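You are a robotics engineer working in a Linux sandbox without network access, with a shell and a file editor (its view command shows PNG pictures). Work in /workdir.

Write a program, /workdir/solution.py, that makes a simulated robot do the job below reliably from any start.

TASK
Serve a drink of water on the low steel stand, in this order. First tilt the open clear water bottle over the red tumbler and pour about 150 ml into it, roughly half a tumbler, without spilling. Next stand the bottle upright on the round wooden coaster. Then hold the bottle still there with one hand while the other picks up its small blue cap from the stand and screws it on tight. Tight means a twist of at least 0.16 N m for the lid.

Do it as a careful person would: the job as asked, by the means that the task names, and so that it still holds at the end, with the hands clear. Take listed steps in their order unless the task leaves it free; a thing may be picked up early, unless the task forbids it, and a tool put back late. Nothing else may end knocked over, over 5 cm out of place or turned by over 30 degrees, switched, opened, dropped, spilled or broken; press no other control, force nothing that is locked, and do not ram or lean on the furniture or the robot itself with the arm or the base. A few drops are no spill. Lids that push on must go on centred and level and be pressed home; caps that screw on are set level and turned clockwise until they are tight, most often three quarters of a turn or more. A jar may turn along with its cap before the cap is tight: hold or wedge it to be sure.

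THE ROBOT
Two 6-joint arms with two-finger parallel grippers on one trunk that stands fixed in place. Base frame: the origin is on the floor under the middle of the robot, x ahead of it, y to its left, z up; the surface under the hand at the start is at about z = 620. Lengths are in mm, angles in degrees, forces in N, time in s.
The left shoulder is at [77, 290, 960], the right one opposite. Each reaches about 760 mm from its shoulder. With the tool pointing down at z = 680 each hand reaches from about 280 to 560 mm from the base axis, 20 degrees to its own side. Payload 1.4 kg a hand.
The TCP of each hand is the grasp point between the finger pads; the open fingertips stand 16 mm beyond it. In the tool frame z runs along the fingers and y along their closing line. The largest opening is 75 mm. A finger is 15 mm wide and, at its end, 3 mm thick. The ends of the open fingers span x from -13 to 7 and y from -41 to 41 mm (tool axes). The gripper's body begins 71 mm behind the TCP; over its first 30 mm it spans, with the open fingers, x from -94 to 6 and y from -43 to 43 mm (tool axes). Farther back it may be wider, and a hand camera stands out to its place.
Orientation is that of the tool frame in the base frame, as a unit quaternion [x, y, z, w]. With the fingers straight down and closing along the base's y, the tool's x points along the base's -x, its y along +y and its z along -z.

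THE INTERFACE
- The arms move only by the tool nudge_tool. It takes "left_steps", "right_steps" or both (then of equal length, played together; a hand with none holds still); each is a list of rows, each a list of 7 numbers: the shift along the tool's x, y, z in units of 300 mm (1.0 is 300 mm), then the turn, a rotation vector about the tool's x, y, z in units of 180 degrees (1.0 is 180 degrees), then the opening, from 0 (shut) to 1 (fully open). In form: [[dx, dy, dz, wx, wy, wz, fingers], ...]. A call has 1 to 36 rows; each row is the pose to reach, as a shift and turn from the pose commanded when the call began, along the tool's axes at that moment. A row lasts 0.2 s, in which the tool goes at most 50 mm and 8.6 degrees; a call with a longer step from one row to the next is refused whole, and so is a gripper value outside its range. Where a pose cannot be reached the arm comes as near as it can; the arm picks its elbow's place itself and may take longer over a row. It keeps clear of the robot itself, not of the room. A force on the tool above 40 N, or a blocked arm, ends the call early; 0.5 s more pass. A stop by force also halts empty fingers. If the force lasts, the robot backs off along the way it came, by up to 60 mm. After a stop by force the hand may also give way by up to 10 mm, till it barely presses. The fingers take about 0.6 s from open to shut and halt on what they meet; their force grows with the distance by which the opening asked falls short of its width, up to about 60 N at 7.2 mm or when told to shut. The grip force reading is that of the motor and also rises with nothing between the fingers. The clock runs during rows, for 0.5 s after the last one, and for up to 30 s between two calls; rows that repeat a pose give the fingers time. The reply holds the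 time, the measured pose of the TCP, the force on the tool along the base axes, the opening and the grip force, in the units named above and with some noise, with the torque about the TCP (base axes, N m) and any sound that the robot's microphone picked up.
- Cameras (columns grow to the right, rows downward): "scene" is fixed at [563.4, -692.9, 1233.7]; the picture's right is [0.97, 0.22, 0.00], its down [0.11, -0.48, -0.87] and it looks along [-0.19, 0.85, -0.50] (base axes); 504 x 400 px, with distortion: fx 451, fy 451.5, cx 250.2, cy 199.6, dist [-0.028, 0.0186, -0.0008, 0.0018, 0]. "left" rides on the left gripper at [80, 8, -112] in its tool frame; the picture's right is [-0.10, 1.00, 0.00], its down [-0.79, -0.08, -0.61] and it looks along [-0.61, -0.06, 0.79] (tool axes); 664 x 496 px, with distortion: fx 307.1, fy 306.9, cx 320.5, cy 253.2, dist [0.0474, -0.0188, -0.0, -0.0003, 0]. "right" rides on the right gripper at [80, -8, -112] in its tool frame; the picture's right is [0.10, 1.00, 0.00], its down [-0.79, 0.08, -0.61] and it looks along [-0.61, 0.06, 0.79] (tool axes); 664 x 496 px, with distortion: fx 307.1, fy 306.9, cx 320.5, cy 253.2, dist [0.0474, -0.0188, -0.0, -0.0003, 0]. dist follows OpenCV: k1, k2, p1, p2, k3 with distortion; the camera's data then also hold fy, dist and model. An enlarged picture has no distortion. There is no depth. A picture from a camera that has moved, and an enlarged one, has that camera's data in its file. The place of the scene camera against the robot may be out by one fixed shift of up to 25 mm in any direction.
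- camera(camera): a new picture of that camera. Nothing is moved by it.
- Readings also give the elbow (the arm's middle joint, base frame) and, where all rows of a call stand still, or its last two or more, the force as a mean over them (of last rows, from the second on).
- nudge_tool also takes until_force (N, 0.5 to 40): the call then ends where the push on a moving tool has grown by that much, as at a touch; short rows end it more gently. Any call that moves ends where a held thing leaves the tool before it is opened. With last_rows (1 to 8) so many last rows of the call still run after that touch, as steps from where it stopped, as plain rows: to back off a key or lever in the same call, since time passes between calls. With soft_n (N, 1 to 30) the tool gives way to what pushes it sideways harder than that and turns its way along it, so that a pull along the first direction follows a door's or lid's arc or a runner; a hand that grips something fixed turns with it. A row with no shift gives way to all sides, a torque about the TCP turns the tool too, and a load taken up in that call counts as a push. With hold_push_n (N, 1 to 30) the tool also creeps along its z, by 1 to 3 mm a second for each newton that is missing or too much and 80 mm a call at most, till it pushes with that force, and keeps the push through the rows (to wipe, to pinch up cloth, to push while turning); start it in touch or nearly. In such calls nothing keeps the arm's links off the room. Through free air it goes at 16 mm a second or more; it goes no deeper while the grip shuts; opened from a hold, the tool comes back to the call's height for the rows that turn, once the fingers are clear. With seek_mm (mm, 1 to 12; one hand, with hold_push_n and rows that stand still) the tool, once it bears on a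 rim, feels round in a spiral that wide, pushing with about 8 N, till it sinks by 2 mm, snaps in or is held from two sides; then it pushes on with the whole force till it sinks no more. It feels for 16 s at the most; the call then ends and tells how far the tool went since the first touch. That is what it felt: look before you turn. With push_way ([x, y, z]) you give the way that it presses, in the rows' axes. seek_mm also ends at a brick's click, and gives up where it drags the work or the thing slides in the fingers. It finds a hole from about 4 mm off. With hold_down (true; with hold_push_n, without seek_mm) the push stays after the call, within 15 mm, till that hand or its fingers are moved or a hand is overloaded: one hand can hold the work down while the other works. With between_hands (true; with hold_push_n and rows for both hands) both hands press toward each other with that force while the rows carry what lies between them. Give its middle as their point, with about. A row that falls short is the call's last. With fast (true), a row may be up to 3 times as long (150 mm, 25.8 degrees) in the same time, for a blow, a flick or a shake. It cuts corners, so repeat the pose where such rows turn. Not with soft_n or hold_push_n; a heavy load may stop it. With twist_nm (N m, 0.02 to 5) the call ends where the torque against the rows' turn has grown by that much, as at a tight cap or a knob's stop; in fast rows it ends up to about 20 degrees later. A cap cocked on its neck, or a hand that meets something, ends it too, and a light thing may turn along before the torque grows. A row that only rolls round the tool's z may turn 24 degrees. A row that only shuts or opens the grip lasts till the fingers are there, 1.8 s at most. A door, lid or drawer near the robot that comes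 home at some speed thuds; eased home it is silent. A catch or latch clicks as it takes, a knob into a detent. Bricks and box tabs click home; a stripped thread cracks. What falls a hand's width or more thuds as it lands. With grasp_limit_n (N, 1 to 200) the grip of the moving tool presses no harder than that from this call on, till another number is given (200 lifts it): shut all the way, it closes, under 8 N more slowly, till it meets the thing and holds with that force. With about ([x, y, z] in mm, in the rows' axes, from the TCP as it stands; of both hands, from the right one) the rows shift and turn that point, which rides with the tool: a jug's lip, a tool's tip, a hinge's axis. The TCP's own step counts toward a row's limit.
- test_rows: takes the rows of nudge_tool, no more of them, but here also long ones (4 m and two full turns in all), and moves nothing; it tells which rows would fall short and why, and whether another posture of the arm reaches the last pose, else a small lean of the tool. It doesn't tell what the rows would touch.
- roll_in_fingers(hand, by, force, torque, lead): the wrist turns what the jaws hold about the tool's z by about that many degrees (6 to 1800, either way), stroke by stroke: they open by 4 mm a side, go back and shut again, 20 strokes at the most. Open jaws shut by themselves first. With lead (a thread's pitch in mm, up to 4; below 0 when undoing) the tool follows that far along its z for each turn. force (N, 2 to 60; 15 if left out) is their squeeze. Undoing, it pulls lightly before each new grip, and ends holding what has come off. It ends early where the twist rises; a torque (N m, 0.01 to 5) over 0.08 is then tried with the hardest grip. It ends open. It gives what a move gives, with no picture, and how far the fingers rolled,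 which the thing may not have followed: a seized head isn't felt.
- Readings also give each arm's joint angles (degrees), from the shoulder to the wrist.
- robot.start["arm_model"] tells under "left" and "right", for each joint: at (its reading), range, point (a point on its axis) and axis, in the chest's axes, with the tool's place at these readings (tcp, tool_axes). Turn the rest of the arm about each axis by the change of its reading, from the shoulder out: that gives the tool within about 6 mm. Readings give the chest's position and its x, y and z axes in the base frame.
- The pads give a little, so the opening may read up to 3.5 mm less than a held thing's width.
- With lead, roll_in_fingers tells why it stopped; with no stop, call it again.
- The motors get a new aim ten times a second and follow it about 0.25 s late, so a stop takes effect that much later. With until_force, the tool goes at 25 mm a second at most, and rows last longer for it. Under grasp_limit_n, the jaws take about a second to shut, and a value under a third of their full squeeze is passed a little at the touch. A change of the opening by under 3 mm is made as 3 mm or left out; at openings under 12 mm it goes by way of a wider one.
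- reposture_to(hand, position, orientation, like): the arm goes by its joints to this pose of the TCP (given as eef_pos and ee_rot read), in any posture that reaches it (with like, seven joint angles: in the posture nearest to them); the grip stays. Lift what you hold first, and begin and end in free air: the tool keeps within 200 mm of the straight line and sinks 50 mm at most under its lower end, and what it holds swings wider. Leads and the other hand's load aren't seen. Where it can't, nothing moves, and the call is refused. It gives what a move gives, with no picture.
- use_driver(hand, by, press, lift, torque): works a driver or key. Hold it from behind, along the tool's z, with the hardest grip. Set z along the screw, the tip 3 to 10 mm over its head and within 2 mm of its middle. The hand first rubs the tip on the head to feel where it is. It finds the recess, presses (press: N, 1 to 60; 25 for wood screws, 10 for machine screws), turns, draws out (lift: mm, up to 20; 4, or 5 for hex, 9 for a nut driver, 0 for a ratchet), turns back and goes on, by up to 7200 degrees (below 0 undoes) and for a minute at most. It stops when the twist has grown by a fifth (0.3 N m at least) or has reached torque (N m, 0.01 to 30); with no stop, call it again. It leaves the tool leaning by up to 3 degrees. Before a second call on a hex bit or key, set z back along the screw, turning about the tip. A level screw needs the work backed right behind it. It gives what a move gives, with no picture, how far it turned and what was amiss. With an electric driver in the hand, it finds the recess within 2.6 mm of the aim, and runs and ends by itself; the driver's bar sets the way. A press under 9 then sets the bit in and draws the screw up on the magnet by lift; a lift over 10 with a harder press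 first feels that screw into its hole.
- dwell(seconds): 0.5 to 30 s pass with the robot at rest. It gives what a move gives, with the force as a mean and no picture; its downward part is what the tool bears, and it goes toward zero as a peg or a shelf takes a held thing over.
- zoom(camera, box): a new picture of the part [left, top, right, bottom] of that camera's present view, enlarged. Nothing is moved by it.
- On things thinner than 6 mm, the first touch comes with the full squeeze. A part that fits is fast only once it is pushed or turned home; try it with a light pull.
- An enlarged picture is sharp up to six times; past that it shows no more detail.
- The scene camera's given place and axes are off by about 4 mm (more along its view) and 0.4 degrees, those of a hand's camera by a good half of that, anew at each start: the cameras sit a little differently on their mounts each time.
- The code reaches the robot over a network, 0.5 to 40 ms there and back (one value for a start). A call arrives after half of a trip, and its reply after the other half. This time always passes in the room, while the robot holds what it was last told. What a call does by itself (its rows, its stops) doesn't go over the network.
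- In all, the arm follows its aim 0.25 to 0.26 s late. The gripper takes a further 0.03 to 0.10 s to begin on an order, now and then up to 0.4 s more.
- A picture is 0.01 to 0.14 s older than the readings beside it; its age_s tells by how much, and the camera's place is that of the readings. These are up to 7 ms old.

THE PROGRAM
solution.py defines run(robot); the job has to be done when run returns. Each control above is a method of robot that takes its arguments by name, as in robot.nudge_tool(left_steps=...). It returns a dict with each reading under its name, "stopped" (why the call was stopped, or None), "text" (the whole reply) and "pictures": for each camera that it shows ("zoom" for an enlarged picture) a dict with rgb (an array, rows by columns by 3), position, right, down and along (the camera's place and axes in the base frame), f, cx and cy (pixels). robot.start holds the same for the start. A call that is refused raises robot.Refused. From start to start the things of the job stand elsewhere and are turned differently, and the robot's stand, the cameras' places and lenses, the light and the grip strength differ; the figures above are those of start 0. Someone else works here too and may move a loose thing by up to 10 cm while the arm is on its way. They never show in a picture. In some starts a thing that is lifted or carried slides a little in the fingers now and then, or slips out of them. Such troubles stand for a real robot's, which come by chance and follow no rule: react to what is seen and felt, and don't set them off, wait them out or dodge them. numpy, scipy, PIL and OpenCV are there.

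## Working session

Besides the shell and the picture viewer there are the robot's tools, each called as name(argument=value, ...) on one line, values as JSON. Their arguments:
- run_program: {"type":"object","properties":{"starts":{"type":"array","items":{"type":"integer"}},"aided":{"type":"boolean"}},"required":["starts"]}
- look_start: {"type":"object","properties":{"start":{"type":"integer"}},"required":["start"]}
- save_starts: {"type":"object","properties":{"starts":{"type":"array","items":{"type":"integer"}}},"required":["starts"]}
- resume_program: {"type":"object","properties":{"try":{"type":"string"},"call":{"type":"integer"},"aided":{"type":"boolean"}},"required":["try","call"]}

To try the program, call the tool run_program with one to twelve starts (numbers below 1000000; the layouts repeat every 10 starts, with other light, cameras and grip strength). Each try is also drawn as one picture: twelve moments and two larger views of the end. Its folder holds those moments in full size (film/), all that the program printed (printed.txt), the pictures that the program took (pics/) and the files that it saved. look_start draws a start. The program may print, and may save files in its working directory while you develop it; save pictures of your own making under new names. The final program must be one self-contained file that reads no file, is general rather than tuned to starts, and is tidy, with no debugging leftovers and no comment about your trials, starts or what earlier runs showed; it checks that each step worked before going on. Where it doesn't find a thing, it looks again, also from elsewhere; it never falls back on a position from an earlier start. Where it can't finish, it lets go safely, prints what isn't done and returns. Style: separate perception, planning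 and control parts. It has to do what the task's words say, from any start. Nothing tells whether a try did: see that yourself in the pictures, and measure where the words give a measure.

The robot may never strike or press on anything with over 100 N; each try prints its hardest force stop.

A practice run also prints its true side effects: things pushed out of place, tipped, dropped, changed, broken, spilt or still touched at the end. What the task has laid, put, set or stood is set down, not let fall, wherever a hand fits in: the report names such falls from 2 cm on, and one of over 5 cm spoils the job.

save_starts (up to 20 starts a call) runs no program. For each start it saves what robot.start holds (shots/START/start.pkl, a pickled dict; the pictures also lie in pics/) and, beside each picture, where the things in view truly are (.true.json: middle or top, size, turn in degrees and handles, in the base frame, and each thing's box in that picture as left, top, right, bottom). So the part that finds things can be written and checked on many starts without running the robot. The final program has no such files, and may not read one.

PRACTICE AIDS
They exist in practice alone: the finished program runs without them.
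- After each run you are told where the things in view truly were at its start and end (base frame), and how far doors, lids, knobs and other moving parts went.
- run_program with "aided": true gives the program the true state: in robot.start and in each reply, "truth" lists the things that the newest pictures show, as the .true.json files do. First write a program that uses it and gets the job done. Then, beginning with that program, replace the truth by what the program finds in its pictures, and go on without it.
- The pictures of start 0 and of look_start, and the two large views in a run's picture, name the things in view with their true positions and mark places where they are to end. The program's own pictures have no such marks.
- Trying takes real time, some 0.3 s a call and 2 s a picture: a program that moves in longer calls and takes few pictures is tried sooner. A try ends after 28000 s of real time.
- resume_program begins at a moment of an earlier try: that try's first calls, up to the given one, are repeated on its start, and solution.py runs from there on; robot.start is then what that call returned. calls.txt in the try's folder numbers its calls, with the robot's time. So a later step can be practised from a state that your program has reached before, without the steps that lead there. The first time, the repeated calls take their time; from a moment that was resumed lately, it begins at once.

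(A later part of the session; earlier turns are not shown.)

```bash
cd /workdir; cat src/d_planning.py; cat dev/t_plan.py
```

```text
# ======================================================================================
# Planning
# ======================================================================================

CARRY_HEIGHT = TABLE + 60       # of the bottle's foot, over the stand's raised rim
STEEPEST = 87.0                 # the tilt at which even a full bottle does not quite fill the tumbler
STROKE = 50.0                   # one turn of the wrist on the cap
AZIMUTHS = np.arange(-150.0, 151.0, 7.5)


def bottle_grip(pitch, height):
    """The tool round the bottle, in the bottle's frame (x is the way the hand comes)."""
    return shift(x=-3, z=height) @ aimed(pitch)


def bottle_approach(grip):
    """The poses by which the open hand comes round the bottle."""
    return np.array([shift(x=-85, z=190) @ aimed(45), shift(x=-58, z=128) @ aimed(27), grip @ shift(z=-25), grip])


def cap_grip(pitch):
    """The tool round the cap with its fingertips on the stand, in the cap's frame."""
    return shift(x=-4, z=16) @ aimed(pitch)


def pouring(direction, twist, drop, tumbler, tilt):
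    """The bottle tilted toward direction. Its lip comes to drop mm over the tumbler before any water can."""
    t = np.radians(tilt)
    lip = np.maximum(TABLE + TUMBLER_HEIGHT + drop, CARRY_HEIGHT - 2 + BOTTLE_HEIGHT * np.cos(t) + 20 * np.sin(t))
    short = np.interp(tilt, (0, 44), (95, 3))
    return (shift(tumbler[0], tumbler[1], lip) @ spin(2, direction) @ shift(x=-short) @ spin(1, tilt)
            @ shift(x=-12, z=-BOTTLE_HEIGHT) @ spin(2, twist))


class Planner:
    """Chooses poses and routes by their slack: the room left to things, the stand and the arms' limits."""

    AMPLE = 30.0
    RIM = TABLE + 43
    LINKS = 6
    # Spheres (x, y, z, radius) in the tool frame; a finger's y counts from its pad.
    FINGER = np.array([(-3, 3, 8, 8), (-8, 3, -15, 9), (-22, 2, -42, 12), (-55, 0, -58, 11)], float)
    GRIPPER = np.array([(x, y, z, 11) for x in (-85, -58, -30, -3) for y in (-34, 0, 34) for z in (-80, -96)]
                       + [(-44, 0, -120, 36), (-44, 0, -150, 36), (10, 0, -130, 10), (45, 0, -122, 10),
                          (82, 0, -116, 19), (-90, -39, -75, 8), (-90, 39, -75, 8)], float)
    # Upright cylinders (radius, height) that cover each thing.
    BULK = {"coaster": [(48, 5)], "tumbler": [(36, TUMBLER_HEIGHT)], "cap": [(16, 13)],
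            "bottle": [(32, 145), (25, 175), (17, BOTTLE_HEIGHT)]}
    SKIN = {"cap": circle(14, 2, np.arange(0, 360, 90)),
            "bottle": np.vstack([circle(r, z, np.arange(0, 360, 36)) for r, z in
                                 [(31, 2), (31, 45), (31, 90), (31, 135), (22, 165), (16, 195), (12, 211)]])}

    def __init__(self, scene):
        self.scene = scene
        self.places = [(445, 245, TABLE)]
        self.blocked = {side: [] for side in SIDES}      # postures that an arm has failed to reach

    def note_places(self):
        """Wherever a thing has stood, the stand's top is free."""
        self.places += [self.scene.foot(name) for name in self.scene.standing()]

    def spheres(self, side, poses, width=None):
        """An arm at these true tool poses: sphere centres (fingers first), radii, and the room in its joints."""
        hand, carried = self.scene.hands[side], self.scene.carried(side)
        joints = self.scene.joints_for(side, poses)
        finger = self.FINGER + (0, (width or hand.width) / 2, 0, 0)
        parts = [finger, finger * (1, -1, 1, 1), self.GRIPPER]
        if carried:
            skin = transform(self.scene.local(carried), self.SKIN[carried])
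            parts.append(np.column_stack([skin, np.full(len(skin), 2)]))
        parts = np.vstack(parts)
        elbow, wrist, centre, _ = map(origin, hand.arm.links(joints))
        links = np.stack([elbow + k * (wrist - elbow) for k in np.linspace(0, 1, self.LINKS - 1)] + [centre], -2)
        centres = np.concatenate([transform(poses, parts[:, :3]), links], -2)
        room = [2.5 * (hand.arm.margin(joints) - 2), 1.5 * (hand.arm.spare_reach(joints) - 2)]
        room += [length(link[..., :2]) - 260 for link in (wrist, centre)]
        room += [length(joints - posture) for posture in self.blocked[side]]
        return centres, np.append(parts[:, 3], [40] * self.LINKS), np.min(room, 0)

    def occupied(self, side, poses=None):
        """The spheres of an arm where it is, or at all these poses, as rows of centre and radius."""
        centres, radii, _ = self.spheres(side, self.scene.tool(side)[None] if poses is None else poses)
        return np.column_stack([centres.reshape(-1, 3), np.tile(radii, len(centres))])

    @staticmethod
    def gap(points, spheres):
        """The distance from each point to the nearest of these spheres."""
        sizes = np.ceil(spheres[:, 3] / 14)
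        gaps = [cKDTree(group[:, :3]).query(points, distance_upper_bound=170)[0] - group[:, 3].max()
                for group in (spheres[sizes == size] for size in np.unique(sizes))]
        return np.min(gaps, 0)

    def gap_to_thing(self, points, name):
        offset = points - self.scene.foot(name)
        out = length(offset[..., :2])
        return np.min([np.maximum(out - r, offset[..., 2] - h) for r, h in self.BULK[name]], 0)

    def gaps_to_furniture(self, points):
        """To the top, to a raised rim that may lie anywhere beyond the things, and to a rack on the left."""
        x, y, z = np.moveaxis(points, -1, 0)
        front, left = np.min(self.places, 0)[0] - 55, np.max(self.places, 0)[1] + 45
        return z - TABLE, np.maximum(z - self.RIM, np.minimum(x - front, left - y)), np.maximum(375 - x, left + 55 - y)

    def slack(self, side, poses, touching=(), other=None, apart=5.0, width=None):
        """The room at each pose, in about mm, on each of several counts (last axis).

        The fingers may touch the things named. The other arm counts as the spheres given, or where it is.
        """
        centres, radii, in_joints = self.spheres(side, poses, width)
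        fingers = 1000 * (np.arange(len(radii)) < 2 * len(self.FINGER))
        top, rim, rack = (gap - radii for gap in self.gaps_to_furniture(centres))
        if other is None:
            other = self.occupied(SIDES[1 - SIDES.index(side)])
        free = np.full_like(top, np.inf)
        counts = [2 * top + fingers * ("cap" in touching), 2 * rim, rack,
                  self.gap(centres, other) - radii - apart if len(other) else free]
        counts += [self.gap_to_thing(centres, name) - radii + fingers * (name in touching)
                   if name in self.scene.standing() else free for name in THINGS]
        off_trunk = (centres[..., 0] - radii)[..., :-self.LINKS] - 130
        return np.stack([count.min(-1) for count in counts + [off_trunk]] + [in_joints], -1)

    def tightness(self, slack):
        """How far the room falls short of ample, on all counts together."""
        return length(np.maximum(self.AMPLE - slack, 0)) + 100 * (slack.min(-1) < 0)

    def choose(self, slack, dislike, what):
        """The index of the best option."""
        cost = self.tightness(slack) + dislike
        best = np.unravel_index(np.argmin(cost), cost.shape)
        if slack[best].min() < 0:
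            raise Trouble(f"there is no room to {what}")
        return best

    def route(self, side, goal):
        """Tool poses to pass in straight moves, ending at the goal."""
        start = self.scene.tool(side)
        at_ends = self.slack(side, np.array([start, goal]))

        def judge(vias):
            stops = [start, *vias, goal]
            legs = [length(origin(b) - origin(a)) + 2 * length(turn_between(a, b)) for a, b in zip(stops, stops[1:])]
            poses = np.vstack([blend(a, b, np.linspace(0, 1, 2 + int(leg / 20)))
                               for a, b, leg in zip(stops, stops[1:], legs)])
            slack = self.slack(side, poses)
            for end, slack_there in zip((start, goal), at_ends):
                near = length(origin(poses) - origin(end)) < 50
                slack[near] += np.maximum(10 - slack_there, 0)
            slack = slack.min(0)
            return self.tightness(slack), sum(legs), slack.min(), vias

        options = [judge([])]
        if options[0][0] > self.tightness(np.maximum(at_ends.min(0), 10)) + 2:
            offsets = [(0, 0, 0), (0, 0, 70), (0, 0, 150), (0, 0, 250), (-70, 0, 50), (-60, 0, 160),
                       (-30, 90 * self.scene.hands[side].arm.sign, 90), (70, 0, 80)]
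            options += [judge([shift(*a) @ start, shift(*b) @ goal]) for a, b in product(offsets, repeat=2)]
            options += [judge([shift(*offset) @ blend(start, goal, [0.5])[0]])
                        for offset in product((-140, -70, 0, 70, 140), (-120, -60, 0, 60, 120), (0, 80, 180))]
        _, _, least, vias = min(options, key=lambda option: 30 * option[0] + option[1])
        if least < 0:
            raise Trouble(f"the {side} hand has no free way")
        return [*vias, goal]

    def way_out(self, side):
        """A pose that takes the open fingers back and up, clear of what is between them."""
        tool = self.scene.tool(side)
        heights, pitches = grid((30, 10, 55), (0, 10, 20, 30))
        poses = shift(*origin(tool)) @ spin(2, bearing(tool[:3, 2])) @ shift(x=-65, z=heights)
        poses = poses @ spin(1, pitches) @ spin(2, -bearing(tool[:3, 2])) @ shift(*-origin(tool)) @ tool
        return poses[np.argmin(self.tightness(self.slack(side, poses, THINGS)) + 0.1 * pitches)]

    def bottle_stages(self):
        """The left hand's poses on its way round the bottle, from the bottle's foot."""
        stages, foot = bottle_approach(bottle_grip(20, 107)), self.scene.foot("bottle")
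        slack = self.slack("left", shift(*foot) @ spin(2, AZIMUTHS[:, None]) @ stages, ["bottle"]).min(-2)
        radial = bearing(foot - self.scene.hands["left"].arm.base)
        best = self.choose(slack, 0.03 * np.abs(AZIMUTHS - radial + 30), "grasp the bottle")
        return spin(2, AZIMUTHS[best]) @ stages

    def pour(self):
        """The bottle's pose as a function of the tumbler's place and the tilt, and the tool poses that this sweeps."""
        directions, twists, drops = grid(np.arange(-180.0, 180.0, 10), np.arange(-90.0, 91.0, 10), (42.0, 54.0))
        bottle = pouring(directions[:, None], twists[:, None], drops[:, None], self.scene.foot("tumbler"),
                         np.array([0.0, 22, 44, 55, 65, 73, STEEPEST]))
        poses = bottle @ invert(self.scene.local("bottle"))
        slack = self.slack("left", poses, other=[]).min(-2)
        dislike = 0.03 * np.abs(directions + 70) + 0.1 * np.abs(np.abs(twists) - 55) + 0.7 * drops
        best = self.choose(slack, dislike, "pour")
        return partial(pouring, directions[best], twists[best], drops[best]), poses[best]

    def viewpoint(self, name, heights, elevations, left_poses):
        """A pose from which the right camera sees these heights over a thing, past the left arm."""
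        foot = self.scene.foot(name)
        azimuths, distances, slopes = grid(np.arange(-30.0, 131.0, 10), (280, 330, 390, 460), elevations)
        eyes = shift(*foot) @ shift(z=heights[0]) @ spin(2, azimuths) @ spin(1, slopes) @ shift(x=-distances)
        poses = eyes @ aimed(25) @ shift(x=-80, z=112)
        left = self.occupied("left", left_poses)
        slack = self.slack("right", poses, other=np.vstack([left, self.occupied("left")]), apart=35)
        targets = foot + circle(0, np.array(heights, float), 0)
        to_eye = unit(origin(eyes)[:, None] - targets)
        sight = targets[:, None] + to_eye[:, :, None] * np.arange(50, 280, 15)[:, None]
        clear = np.minimum(self.gap(sight, self.occupied("left", left_poses[-2:])), self.gaps_to_furniture(sight)[1])
        for other in set(self.scene.standing()) - {name}:
            clear = np.minimum(clear, self.gap_to_thing(sight, other))
        hidden = np.maximum(0, 20 - clear.min(-1)).sum(-1)
        end_on = np.maximum(0, np.abs(to_eye[:, 0] @ (left_poses[-1] @ self.scene.local("bottle"))[:3, 2]) - 0.6)
        dislike = hidden + 60 * end_on + 0.02 * distances + 0.3 * np.abs(slopes - elevations[0])
        return poses[self.choose(slack, dislike, f"watch the {name}")]

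    def standing_on(self, place):
        """The azimuth at which the left hand sets the bottle down here, and a hold that leaves the neck free."""
        grips = np.array([bottle_grip(pitch, height) for pitch, height in [(12, 116), (16, 110), (20, 107)]])
        bottle = shift(*place) @ spin(2, AZIMUTHS)
        carrying = shift(z=CARRY_HEIGHT - place[2]) @ bottle @ invert(self.scene.local("bottle"))
        arriving = self.slack("left", carrying, other=[])
        holds = bottle[:, None, None] @ (shift(x=[0, -65], z=[0, 30]) @ grips[:, None])
        with self.scene.without("bottle"):
            slack = np.minimum(arriving[:, None], self.slack("left", holds, other=[]).min(-2))
            dislike = 0.05 * np.abs(AZIMUTHS[:, None] + 75) + (0, 2, 6)
            order = np.argsort(self.tightness(slack) + dislike, axis=None)
            on_neck = np.full(dislike.shape, 200.0)
            for i, j in zip(*np.unravel_index(order[:24], dislike.shape)):
                left = self.occupied("left", holds[i, j, :1])
                on_neck[i, j] = min(self.tightness(self.screwing(place, cap_grip(pitch), left)).min() for pitch in (43, 52))
        i, j = self.choose(slack, dislike + on_neck, "set the bottle down")
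        return AZIMUTHS[i], grips[j]

    def screwing(self, foot, grip, left=None):
        """The slack of a stroke on the bottle's neck with this grip on the cap, for each azimuth it begins at."""
        cap = spin(2, AZIMUTHS[:, None] - (0, 0, STROKE / 2, STROKE)) @ shift(z=BOTTLE_HEIGHT + np.array([25, -8, -8, -8]))
        with self.scene.without("cap"):
            return self.slack("right", shift(*foot) @ cap @ grip, ["bottle"], left, width=40).min(-2)

    def cap_stages(self):
        """The right hand's poses on its way down to just above the cap, at a pitch that also suits the screwing."""
        pitches = np.array([50.0, 55, 45, 60, 41, 37])
        stages = np.array([[shift(x=-50, z=110) @ aimed(pitch + 12), shift(z=32) @ cap_grip(pitch),
                            shift(z=12) @ cap_grip(pitch), cap_grip(pitch)] for pitch in pitches])
        poses = shift(*self.scene.foot("cap")) @ spin(2, AZIMUTHS[:, None, None]) @ stages
        slack = self.slack("right", poses, ["cap"]).min(-2)
        on_neck = np.array([self.tightness(self.screwing(self.scene.foot("bottle"), cap_grip(pitch))).min() for pitch in pitches])
        radial = bearing(self.scene.foot("cap") - self.scene.hands["right"].arm.base)
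        dislike = on_neck + 0.03 * np.abs(AZIMUTHS[:, None] - radial) + 0.5 * np.abs(pitches - 50)
        i, j = self.choose(slack, dislike, "pick up the cap")
        return spin(2, AZIMUTHS[i]) @ stages[j, :-1]

    def stroke_start(self, grip):
        """The azimuth at which the right hand begins each stroke on the cap."""
        facing = bearing(self.scene.tool("left")[:3, 2]) + 140 + STROKE / 2
        slack = self.screwing(self.scene.foot("bottle"), grip)
        return AZIMUTHS[self.choose(slack, 0.05 * np.abs(AZIMUTHS - facing), "screw the cap on")]


import sys,time; sys.path.insert(0,'/workdir/dev')
from sol import *
np.set_printoptions(precision=0,suppress=True,linewidth=200)
LAY=[[(407,92),(622,100),(440,-56),(500,-220)],[(665,140),(604,41),(453,-114),(564,-120)],[(607,301),(671,116),(502,140),(550,-85)],[(516,154),(701,43),(422,-67),(609,-120)],[(623,301),(610,56),(531,-70),(594,-170)],[(489,311),(747,146),(490,110),(600,-4)],[(681,161),(656,59),(557,-75),(690,-195)],[(554,206),(731,185),(606,47),(550,-82)],[(393,237),(430,133),(383,-23),(443,-170)],[(564,117),(650,216),(442,-10),(550,-105)]]
G='top rim rack arm coa tum bot cap trunk jt'.split()
class H:
    def __init__(s,side,pose): s.arm=Arm(side); s.width=75; s.set(pose)
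    def set(s,pose): s.pose=pose; s.joints=s.arm.inverse(pose)
def trial(lay,rng=None,verbose=True):
    hands={'left':H('left',shift(380,230,960)@spin(2,-25)@aimed(65)),'right':H('right',shift(380,-200,960)@spin(2,35)@aimed(65))}
    sc=Scene(hands); pl=Planner(sc); log=[]
    if rng:
        sc.mean=rng.multivariate_normal(sc.mean,sc.cov)
    for n,p in zip(('bottle','tumbler','coaster','cap'),lay): sc.put(n,shift(*p,TABLE))
    pl.note_places(); ch=pl.choose
    def choose(slack,dislike,what):
        b=ch(slack,dislike,what); log.append('| %s %s'%(what.split()[0][:5],','.join('%s%.0f'%(g,x) for g,x in zip(G,slack[b]) if x<22))); return b
    pl.choose=choose
    def put(side,T): hands[side].joints=sc.joints_for(side,T); hands[side].pose=hands[side].arm.forward(hands[side].joints)
    def go(side,T):
        st=[sc.tool(side)]+pl.route(side,T); m=min(pl.slack(side,blend(a,b,np.linspace(0,1,20))).min() for a,b in zip(st,st[1:]))
        log.append('<%d:%.0f>'%(len(st)-2,m)); put(side,T)
    az=lambda T:'%.0f'%bearing(T[:3,2])
    try:
        st=shift(*sc.foot('bottle'))@pl.bottle_stages(); log.append('@'+az(st[-1])); go('left',st[0]); put('left',st[-1]); hands['left'].width=60; sc.attach('bottle','left'); put('left',shift(z=60)@st[-1])
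        f,sw=pl.pour(); log.append('@%.0f/%.0f/%.0f'%f.args); v=pl.viewpoint('tumbler',(60,30,170),(18,13,24),sw); log.append('@'+az(v)); go('right',v); go('left',sw[0])
        C=np.r_[sc.foot('coaster')[:2],COASTER_TOP]; a,grip=pl.standing_on(C); log.append('@%.0f/%.0f'%(a,lean(grip)-90))
        P=shift(*C)@spin(2,a)@shift(z=np.array([55,20,5]))@invert(sc.local('bottle')); v=pl.viewpoint('coaster',(10,80),(28,20,38),P); log.append('@'+az(v)); go('right',v); go('left',P[0]); put('left',shift(z=-5)@P[-1])
        sc.stand('bottle',COASTER_TOP,3); put('left',shift(*C)@spin(2,a)@grip); hands['right'].width=52
        st=shift(*sc.foot('cap'))@pl.cap_stages(); log.append('@'+az(st[-1])+'/%.0f'%(lean(st[-1])-90)); go('right',st[0]); put('right',st[-1]); hands['right'].width=31; sc.attach('cap','right'); put('right',shift(z=45)@st[-1])
        a=pl.stroke_start(cap_grip(lean(st[-1])-90)); log.append('@%.0f'%a); go('right',shift(*C)@spin(2,a)@shift(z=238)@invert(sc.local('cap')))
    except Trouble as e: log.append('FAIL '+str(e))
    return ' '.join(log)
if __name__=='__main__':
    if len(sys.argv)==1:
        for i,l in enumerate(LAY):
            t=time.time(); print(i,trial(l),'%.0fs'%(time.time()-t))
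    else:
        rng=np.random.default_rng(int(sys.argv[1])); n=0; w=float(sys.argv[3])
        lo=np.array([(390,90),(430,40),(380,-115),(440,-220)],float); hi=np.array([(690,310),(750,220),(610,140),(690,0)],float)
        while n<int(sys.argv[2]):
            l=rng.uniform(lo-w,hi+w); l[:,0]=np.maximum(l[:,0],378)
            if min(length(l[j]-l[m]) for m in range(4) for j in range(m))<105 or length(l[1]-l[2])<125: continue
            out=trial(l,rng); n+=1
            if 'FAIL' in out: print(np.rint(l).astype(int).tolist(),out[-110:])
        print(n,'trials')
```

```bash
cd /workdir; cat src/f_job.py
```

```text
# ======================================================================================
# The job
# ======================================================================================

class Worker:
    """What every step needs: finding things, and taking, carrying and leaving them."""

    LOOKOUTS = [
        ("right", shift(380, -200, 960) @ spin(2, 35) @ aimed(65)),
        ("left", shift(380, 230, 960) @ spin(2, -25) @ aimed(62)),
        ("right", shift(340, -120, 900) @ spin(2, 60) @ aimed(55)),
        ("left", shift(400, 230, 930) @ spin(2, 10) @ aimed(55)),
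        ("right", shift(430, -220, 930) @ spin(2, 0) @ aimed(72)),
        ("left", shift(330, 200, 990) @ spin(2, -10) @ aimed(85)),
        ("right", shift(520, -180, 920) @ spin(2, 70) @ aimed(60)),
    ]
    # The squeeze that each thing is held with, and the least and the most that the opening then reads.
    GRIPS = {"bottle": (55, 52, 68), "cap": (28, 27, 35)}

    def __init__(self, robot):
        self.hands = {side: Hand(side, robot.start) for side in SIDES}
        self.scene = Scene(self.hands)
        self.eyes = Eyes(robot, self.scene)
        self.planner = Planner(self.scene)
        self.motion = Motion(robot, self.scene, self.planner)

    def find(self, names, at_least=1):
        """Look with the empty hands from one lookout after another, until these things have been seen."""
        missing, looks = set(names), 0
        for side, pose in self.LOOKOUTS:
            if self.hands[side].opening == 0:
                continue
            with suppress(Trouble):
                self.motion.travel(side, pose)
            missing -= self.eyes.look(side, anywhere=missing)
            looks += 1
            if not missing and looks >= at_least:
                self.planner.note_places()
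                return
        raise Trouble(f"the {' and the '.join(sorted(missing))} cannot be found")

    def reach(self, side, name, plan):
        """Bring the open hand to a thing through the planned stages, looking before each; gives the last pose."""
        scene, motion = self.scene, self.motion
        for _ in range(6):
            stages, foot = plan(), scene.foot(name)
            passed = [shift(*foot) @ stages[0]]
            motion.travel(side, passed[0])
            for index in range(1, len(stages)):
                lost = name not in self.eyes.look(side, closely=[name]) or length(scene.foot(name) - foot) > 30
                ahead = shift(*scene.foot(name)) @ stages[index - 1:]
                astray = index > 1 and length(origin(ahead[0]) - origin(scene.tool(side))) > 15
                if lost or astray or self.planner.slack(side, ahead[1:], [name]).min() < -3:
                    break
                passed.append(ahead[1])
                motion.settle(side, passed[-1], step=15)
            else:
                return passed[-1]
            for pose in reversed(passed[:-1]):
                motion.line(side, pose, step=15)
            if lost:
                self.find([name])
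        raise Trouble(f"the {side} hand cannot get to the {name}")

    def holds(self, side, name):
        _, least, most = self.GRIPS[name]
        return self.hands[side].opening == 0 and least < self.hands[side].width < most

    def grasp(self, side, name):
        self.motion.shut(side, self.GRIPS[name][0])
        if not self.holds(side, name):
            raise Trouble(f"the fingers missed the {name}")

    def tool_for(self, name, pose):
        return pose @ invert(self.scene.local(name))

    def carry(self, name, pose, **how):
        """Bring a carried thing straight to a pose."""
        self.motion.settle(self.scene.holder[name], pose, about=self.scene.local(name), **how)

    def back_off(self, side):
        """Open a hand and take it back and up, clear of what was between its fingers."""
        self.motion.bear(side, 0)
        self.motion.open(side)
        self.motion.line(side, self.planner.way_out(side), step=12)

    def withdraw(self, side):
        """Let go, and take the hand up to its first lookout."""
        pose = next(pose for lookout, pose in self.LOOKOUTS if lookout == side)
        if length(origin(pose) - origin(self.scene.tool(side))) > 30:
            self.back_off(side)
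            self.motion.travel(side, pose)

    def watch(self, name, heights, elevations, plan):
        """Place the right camera to see a thing, clear of the left hand's poses that plan gives last."""
        for _ in range(4):
            planned, foot = plan(), self.scene.foot(name)
            self.motion.travel("right", self.planner.viewpoint(name, heights, elevations, planned[-1]))
            if name not in self.eyes.look("right", closely=[name]):
                self.find([name])
            elif length(self.scene.foot(name) - foot) < 25:
                return planned
        raise Trouble(f"the {name} cannot be kept in view")

    def check_stays(self, name, may_be_hidden=False):
        """Look with both hands at the carried bottle and at the thing it is brought to."""
        foot, names = self.scene.foot(name), [name, "bottle"]
        seen = self.eyes.look("left", names=names[::-1]) | self.eyes.look("right", closely=names, names=names)
        if not (name in seen or may_be_hidden) or length(self.scene.foot(name) - foot) > 20:
            raise Trouble(f"the {name} is not where it was")


class Job(Worker):
    """The steps in their order. Each can be begun again from wherever it broke off."""

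    TRIES = 5
    FULL_WEIGHT_N = 5.0
    LEAST_ML = SERVING_ML - 15
    SEATED, SCREWED_DOWN = 4.3, 6.8         # how far the cap's edge is below the mouth
    TIGHT_NM = 0.36                         # more twist than the cap takes while it runs free

    def __init__(self, robot):
        super().__init__(robot)
        self.refused = robot.Refused
        self.gauge = Gauge(self.eyes, "right")
        self.came_from = {}
        self.hold = None

    # ---- the bottle ----

    def take_bottle(self):
        """Have the bottle in the left hand, at carrying height."""
        scene, motion, hand = self.scene, self.motion, self.hands["left"]
        if not scene.carried("left"):
            motion.open("left")
            self.reach("left", "bottle", self.planner.bottle_stages)
            self.grasp("left", "bottle")
            scene.attach("bottle", "left")
            self.came_from["bottle"] = scene.pose("bottle")
            self.eyes.look("left", names=["bottle"])
            hand.lift_at = transform(scene.local("bottle"), [(0, 0, 88)])[0]
            motion.bear("left", self.FULL_WEIGHT_N - self.gauge.amount / 100, shift(z=1) @ scene.tool("left"))
        above = shift(*scene.foot("bottle")[:2]) @ spin(2, bearing(scene.tool("left")[:3, 2]))
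        for height in (TABLE + 20, CARRY_HEIGHT):
            if scene.foot("bottle")[2] < height - 10:
                self.carry("bottle", shift(z=height) @ above, tries=1, step=10)
                self.eyes.look("left", names=["bottle"])

    def pour(self):
        """Tilt the bottle by small portions until the gauge shows the serving, and bring it upright again."""
        scene, motion, gauge = self.scene, self.motion, self.gauge

        def tilt_to(end, degrees_a_row):
            nonlocal tilt
            tilts = tilt + (end - tilt) * eased(max(2, int(1.5 * abs(end - tilt) / degrees_a_row)))
            motion.follow("left", self.tool_for("bottle", bottle_at(scene.foot("tumbler"), tilts)))
            tilt = end

        if gauge.amount >= self.LEAST_ML:
            return
        self.take_bottle()
        bottle_at, _ = self.watch("tumbler", (60, 30, 170), (18, 13, 24), self.planner.pour)
        tilt = 0.0
        motion.travel("left", self.tool_for("bottle", bottle_at(scene.foot("tumbler"), tilt)))
        try:
            for stage in (44, 52):
                self.check_stays("tumbler")
                tilt_to(stage, 3)
            self.check_stays("tumbler")
            gauge.begin()
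            while gauge.amount < SERVING_ML - 5 and tilt < STEEPEST:
                portion = np.clip(SERVING_ML + 5 - gauge.amount - gauge.to_come, 3, 12)
                tilt_to(tilt_that_keeps(kept_in_bottle(tilt) - portion), 0.6)
                motion.wait(1)
                self.eyes.look("left", names=["bottle"])
                gauge.read()
                note("pour", tilt, lean(scene.pose("bottle")), gauge.amount, gauge.to_come)
                self.hands["left"].lift = self.FULL_WEIGHT_N - gauge.amount / 100
        finally:
            if self.holds("left", "bottle") and tilt > 44:
                tilt_to(44, 3)
        tilt_to(0, 3)
        if gauge.amount < self.LEAST_ML:
            raise Trouble(f"the bottle gives only {gauge.amount:.0f} ml")
        print(f"The tumbler holds about {gauge.amount:.0f} ml.")

    def stand_bottle(self):
        scene, motion = self.scene, self.motion

        def place(height=0.0):
            return shift(*scene.foot("coaster")[:2], COASTER_TOP + height) @ spin(2, azimuth)

        def plan():
            nonlocal azimuth
            azimuth, hold = self.planner.standing_on(origin(place()))
            return hold, self.tool_for("bottle", place(np.array([CARRY_HEIGHT - COASTER_TOP, 20, 5])))

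        azimuth = 0.0
        self.take_bottle()
        hold, _ = self.watch("coaster", (10, 80), (28, 20, 38), plan)
        motion.travel("left", self.tool_for("bottle", place(CARRY_HEIGHT - COASTER_TOP)))
        self.check_stays("coaster")
        self.carry("bottle", place(15), step=10)
        self.check_stays("coaster", may_be_hidden=True)
        self.carry("bottle", place(7), step=4, tries=2)
        self.set_down("bottle", place())
        seen = self.eyes.look("right", closely=["bottle"], names=["coaster", "bottle"])
        note("stood", scene.foot("bottle") - scene.foot("coaster"))
        if "bottle" not in seen or length((scene.foot("bottle") - scene.foot("coaster"))[:2]) > 13:
            self.back_off("left")
            raise Trouble("the bottle does not stand on the coaster's middle")
        self.hold = azimuth, hold

    def hold_bottle(self):
        """Hold the standing bottle and press it down lightly."""
        if self.holds("left", "bottle"):
            return
        azimuth, grip = self.hold
        stages = spin(2, azimuth) @ bottle_approach(grip)
        if length((self.scene.foot("bottle") - origin(self.scene.tool("left")))[:2]) > 25:
            self.reach("left", "bottle", lambda: stages)
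        self.eyes.look("left", names=["bottle"])
        self.motion.settle("left", shift(*self.scene.foot("bottle")) @ stages[-1], step=6, turn=2)
        self.grasp("left", "bottle")
        self.hands["left"].lift_at = np.zeros(3)
        self.motion.bear("left", -8)

    def set_down(self, name, place):
        """Lower a thing the last bit, let what it stands on take its weight, and open the fingers."""
        side, tool = self.scene.holder[name], self.tool_for(name, place)
        self.motion.line(side, tool, step=4, in_contact=True)
        self.motion.bear(side, 0, tool)
        self.scene.stand(name, origin(place)[2], 4)
        self.motion.open(side)

    # ---- the cap ----

    def take_cap(self):
        """Pick the cap up from the stand. The left hand keeps its hold unless it is in the way."""
        scene, motion = self.scene, self.motion
        motion.open("right", 0.7)
        try:
            above = self.reach("right", "cap", self.planner.cap_stages)
        except Trouble:
            self.withdraw("left")
            above = self.reach("right", "cap", self.planner.cap_stages)
        for depth in (8, 13, 17):
            motion.line("right", shift(z=-depth) @ above, in_contact=True)
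        self.grasp("right", "cap")
        scene.attach("cap", "right")
        self.came_from["cap"] = scene.pose("cap")
        motion.line("right", shift(z=35) @ above, step=12)

    def mouth(self, azimuth=0.0):
        return shift(*self.scene.foot("bottle")) @ shift(z=MOUTH) @ spin(2, azimuth)

    def cap_at_neck(self):
        return length(self.scene.foot("cap") - origin(self.mouth())) < 20

    def cap_depth(self, seated):
        """How far a picture shows the cap down over the mouth; 0 unless it is centred on the neck."""
        offset = self.eyes.look_at_neck(seated) or self.eyes.look_at_neck(seated)
        note("neck", np.array(offset), lean(self.scene.pose("cap")))
        return -offset.up if offset and abs(offset.aside) < 2 and abs(offset.nearer) < 7 else 0.0

    def lift_cap_off(self):
        """Pull gently on the held cap; gives whether it came free. One that the thread holds is left on."""
        self.motion.bear("right", 0)
        start = self.scene.tool("right")
        self.motion.line("right", shift(z=16) @ start, step=5, in_contact=True)
        note("pull", origin(self.scene.tool("right")) - origin(start))
        if self.scene.tool("right")[2, 3] > start[2, 3] + 7:
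            return True
        self.motion.line("right", start, step=5, in_contact=True)
        self.leave_cap()
        return False

    def seat_cap(self, azimuth):
        """Hook the cap's near edge over the neck, push it across with a wiggle, and bring it level."""
        scene, motion, hand = self.scene, self.motion, self.hands["right"]

        def cap_at(ahead, aside, up, tilt):
            return mouth @ shift(ahead, aside, up) @ spin(1, -np.asarray(tilt, float))

        def ramp(rows, start, end):
            return np.interp(range(rows), (start[0], end[0]), (start[1], end[1]))

        def wiggle(width, rows, fading):
            return np.sin(np.arange(rows) * np.pi / 4) * ramp(rows, (rows - 1 - fading, width), (rows - 1, 0))

        for farther in (0, 0, 3, -3, 5, -5):
            if self.cap_at_neck() and not self.lift_cap_off():
                return
            motion.travel("right", self.tool_for("cap", shift(z=25) @ self.mouth(azimuth)))
            self.eyes.look("right", closely=["bottle"], names=["bottle"])
            self.eyes.look_at_neck()
            self.carry("cap", shift(z=10) @ self.mouth(azimuth), within=1.0, step=8)
            if not self.eyes.look_at_neck():
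                continue
            mouth, hand.lift_at = self.mouth(azimuth) @ shift(x=farther), origin(scene.local("cap"))
            self.carry("cap", cap_at(-3, 0, 5, 7), tries=2)
            motion.line("right", cap_at(-3, 0, -2, 7), step=3, about=scene.local("cap"), in_contact=True)
            hand.lift = -1.5
            across = cap_at(ramp(36, (0, -3), (16, 5)), wiggle(4, 36, 12), -2, 7)
            level = cap_at(ramp(24, (16, 5), (23, 2)), wiggle(2, 24, 8), -3, ramp(24, (0, 7), (14, 0)))
            for poses in (across, level):
                motion.follow("right", self.tool_for("cap", poses), in_contact=True)
            if self.cap_depth(seated=False) > self.SEATED:
                return
        raise Trouble("the cap does not go on the neck")

    def leave_cap(self):
        """Open the fingers round the cap, which stays on the neck."""
        self.motion.bear("right", 0)
        self.scene.put("cap", shift(*self.scene.foot("cap")), (2, 2, 2, 1, 1))
        self.motion.open("right", 0.56)

    def grip_cap_again(self, grip):
        """Swing the open fingers back round the cap, centre them by sight, and shut them."""
        scene, motion = self.scene, self.motion
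        for _ in range(4):
            motion.settle("right", shift(*scene.foot("cap")), tries=2, about=invert(grip))
            seen = self.eyes.look_at_neck(seated=True)
            off = scene.foot("cap") - origin(scene.tool("right") @ invert(grip))
            note("regrip", np.array(seen), off)
            if seen and length(off) < 2:
                break
        self.grasp("right", "cap")
        scene.attach("cap", "right")

    def turn_cap(self, azimuth, free_twists):
        """One clockwise stroke; gives whether the twist rose over that of the strokes before."""
        hand, centre, twists = self.hands["right"], self.scene.foot("cap"), []
        hand.lift = -2
        for step, angle in enumerate(np.linspace(0, STROKE, 6)[1:]):
            pose = shift(*centre) @ spin(2, azimuth - angle)
            self.motion.line("right", pose, about=self.scene.local("cap"), in_contact=True)
            twists.append(hand.twist)
            if hand.twist - np.median([earlier[step] for earlier in free_twists] or [0.1]) > self.TIGHT_NM:
                note("tight", twists)
                return True
        note("stroke", twists, self.scene.foot("cap") - centre)
        free_twists.append(twists)
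        return False

    def unscrew_cap(self, azimuth, grip):
        """Turn the held cap back until it comes off."""
        for _ in range(8):
            pose = shift(*self.scene.foot("cap")) @ spin(2, azimuth)
            self.motion.line("right", pose, about=self.scene.local("cap"), in_contact=True)
            if self.lift_cap_off():
                return
            self.grip_cap_again(spin(2, azimuth - STROKE) @ grip)
        raise Trouble("the cap is jammed")

    def close_bottle(self):
        scene = self.scene
        if not scene.carried("right") and not self.cap_at_neck():
            self.hold_bottle()
            self.take_cap()
        self.hold_bottle()
        grip = cap_grip(lean(scene.tool("right")) - 90)
        azimuth, free_twists = self.planner.stroke_start(grip), []
        for _ in range(16):
            if scene.carried("right"):
                self.seat_cap(azimuth)
            if not scene.carried("right"):
                self.grip_cap_again(spin(2, azimuth) @ grip)
            resisted, depth = self.turn_cap(azimuth, free_twists), self.cap_depth(seated=True)
            if resisted and depth < self.SCREWED_DOWN:
                self.unscrew_cap(azimuth, grip)
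            elif depth > self.SEATED:
                self.leave_cap()
                if resisted:
                    return
        raise Trouble("the cap does not get tight")

    # ---- the whole ----

    def clear_hands(self):
        for side in reversed(SIDES):
            self.withdraw(side)

    def recover(self):
        """Find out what has left the hands, and take an empty hand away from it."""
        scene = self.scene
        for side, name in (("left", "bottle"), ("right", "cap")):
            hand = self.hands[side]
            if hand.opening > 0 or self.holds(side, name):
                continue
            hand.lift = 0.0
            self.motion.resynchronise(side)
            if name == "cap" and self.cap_at_neck():
                self.leave_cap()
                if self.eyes.look_at_neck(seated=True):
                    continue
            on_coaster = length((scene.foot(name) - scene.foot("coaster"))[:2]) < 45
            scene.stand(name, COASTER_TOP if on_coaster else TABLE, 15)
            self.back_off(side)
            self.find([name])

    def attempt(self, step):
        for tries_left in reversed(range(self.TRIES)):
            try:
                return step()
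            except Trouble as trouble:
                note("TROUBLE", trouble)
                with suppress(Trouble):
                    self.recover()
                if not tries_left:
                    raise
                print(f"Trying again: {trouble}.")

    def let_go(self):
        """Set what the hands carry back where it came from, and take them away."""
        scene = self.scene
        for side in reversed(SIDES):
            with suppress(Trouble, self.refused):
                if scene.carried(side) == "cap" and self.cap_at_neck():
                    self.lift_cap_off()
                name = scene.carried(side)
                if name:
                    place = self.came_from[name]
                    self.motion.travel(side, self.tool_for(name, shift(z=CARRY_HEIGHT - TABLE) @ place))
                    self.eyes.look(side, names=[name])
                    self.carry(name, shift(z=7) @ place, step=6)
                    self.set_down(name, place)
                self.back_off(side)

    def run(self):
        steps = [("finding the things", partial(self.find, THINGS, at_least=2)),
                 ("pouring the water", self.pour),
                 ("standing the bottle on the coaster", self.stand_bottle),
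                 ("screwing the cap on", self.close_bottle),
                 ("taking the hands away", self.clear_hands)]
        for index, (_, step) in enumerate(steps):
            try:
                self.attempt(step)
            except (Trouble, self.refused) as trouble:
                self.let_go()
                print(f"Stopped: {trouble}. Not done: {', '.join(name for name, _ in steps[index:])}.")
                return
        print("Done: the water is poured, and the bottle stands on the coaster with its cap tight.")


def note(*_):
    pass


def run(robot):
    Job(robot).run()
```

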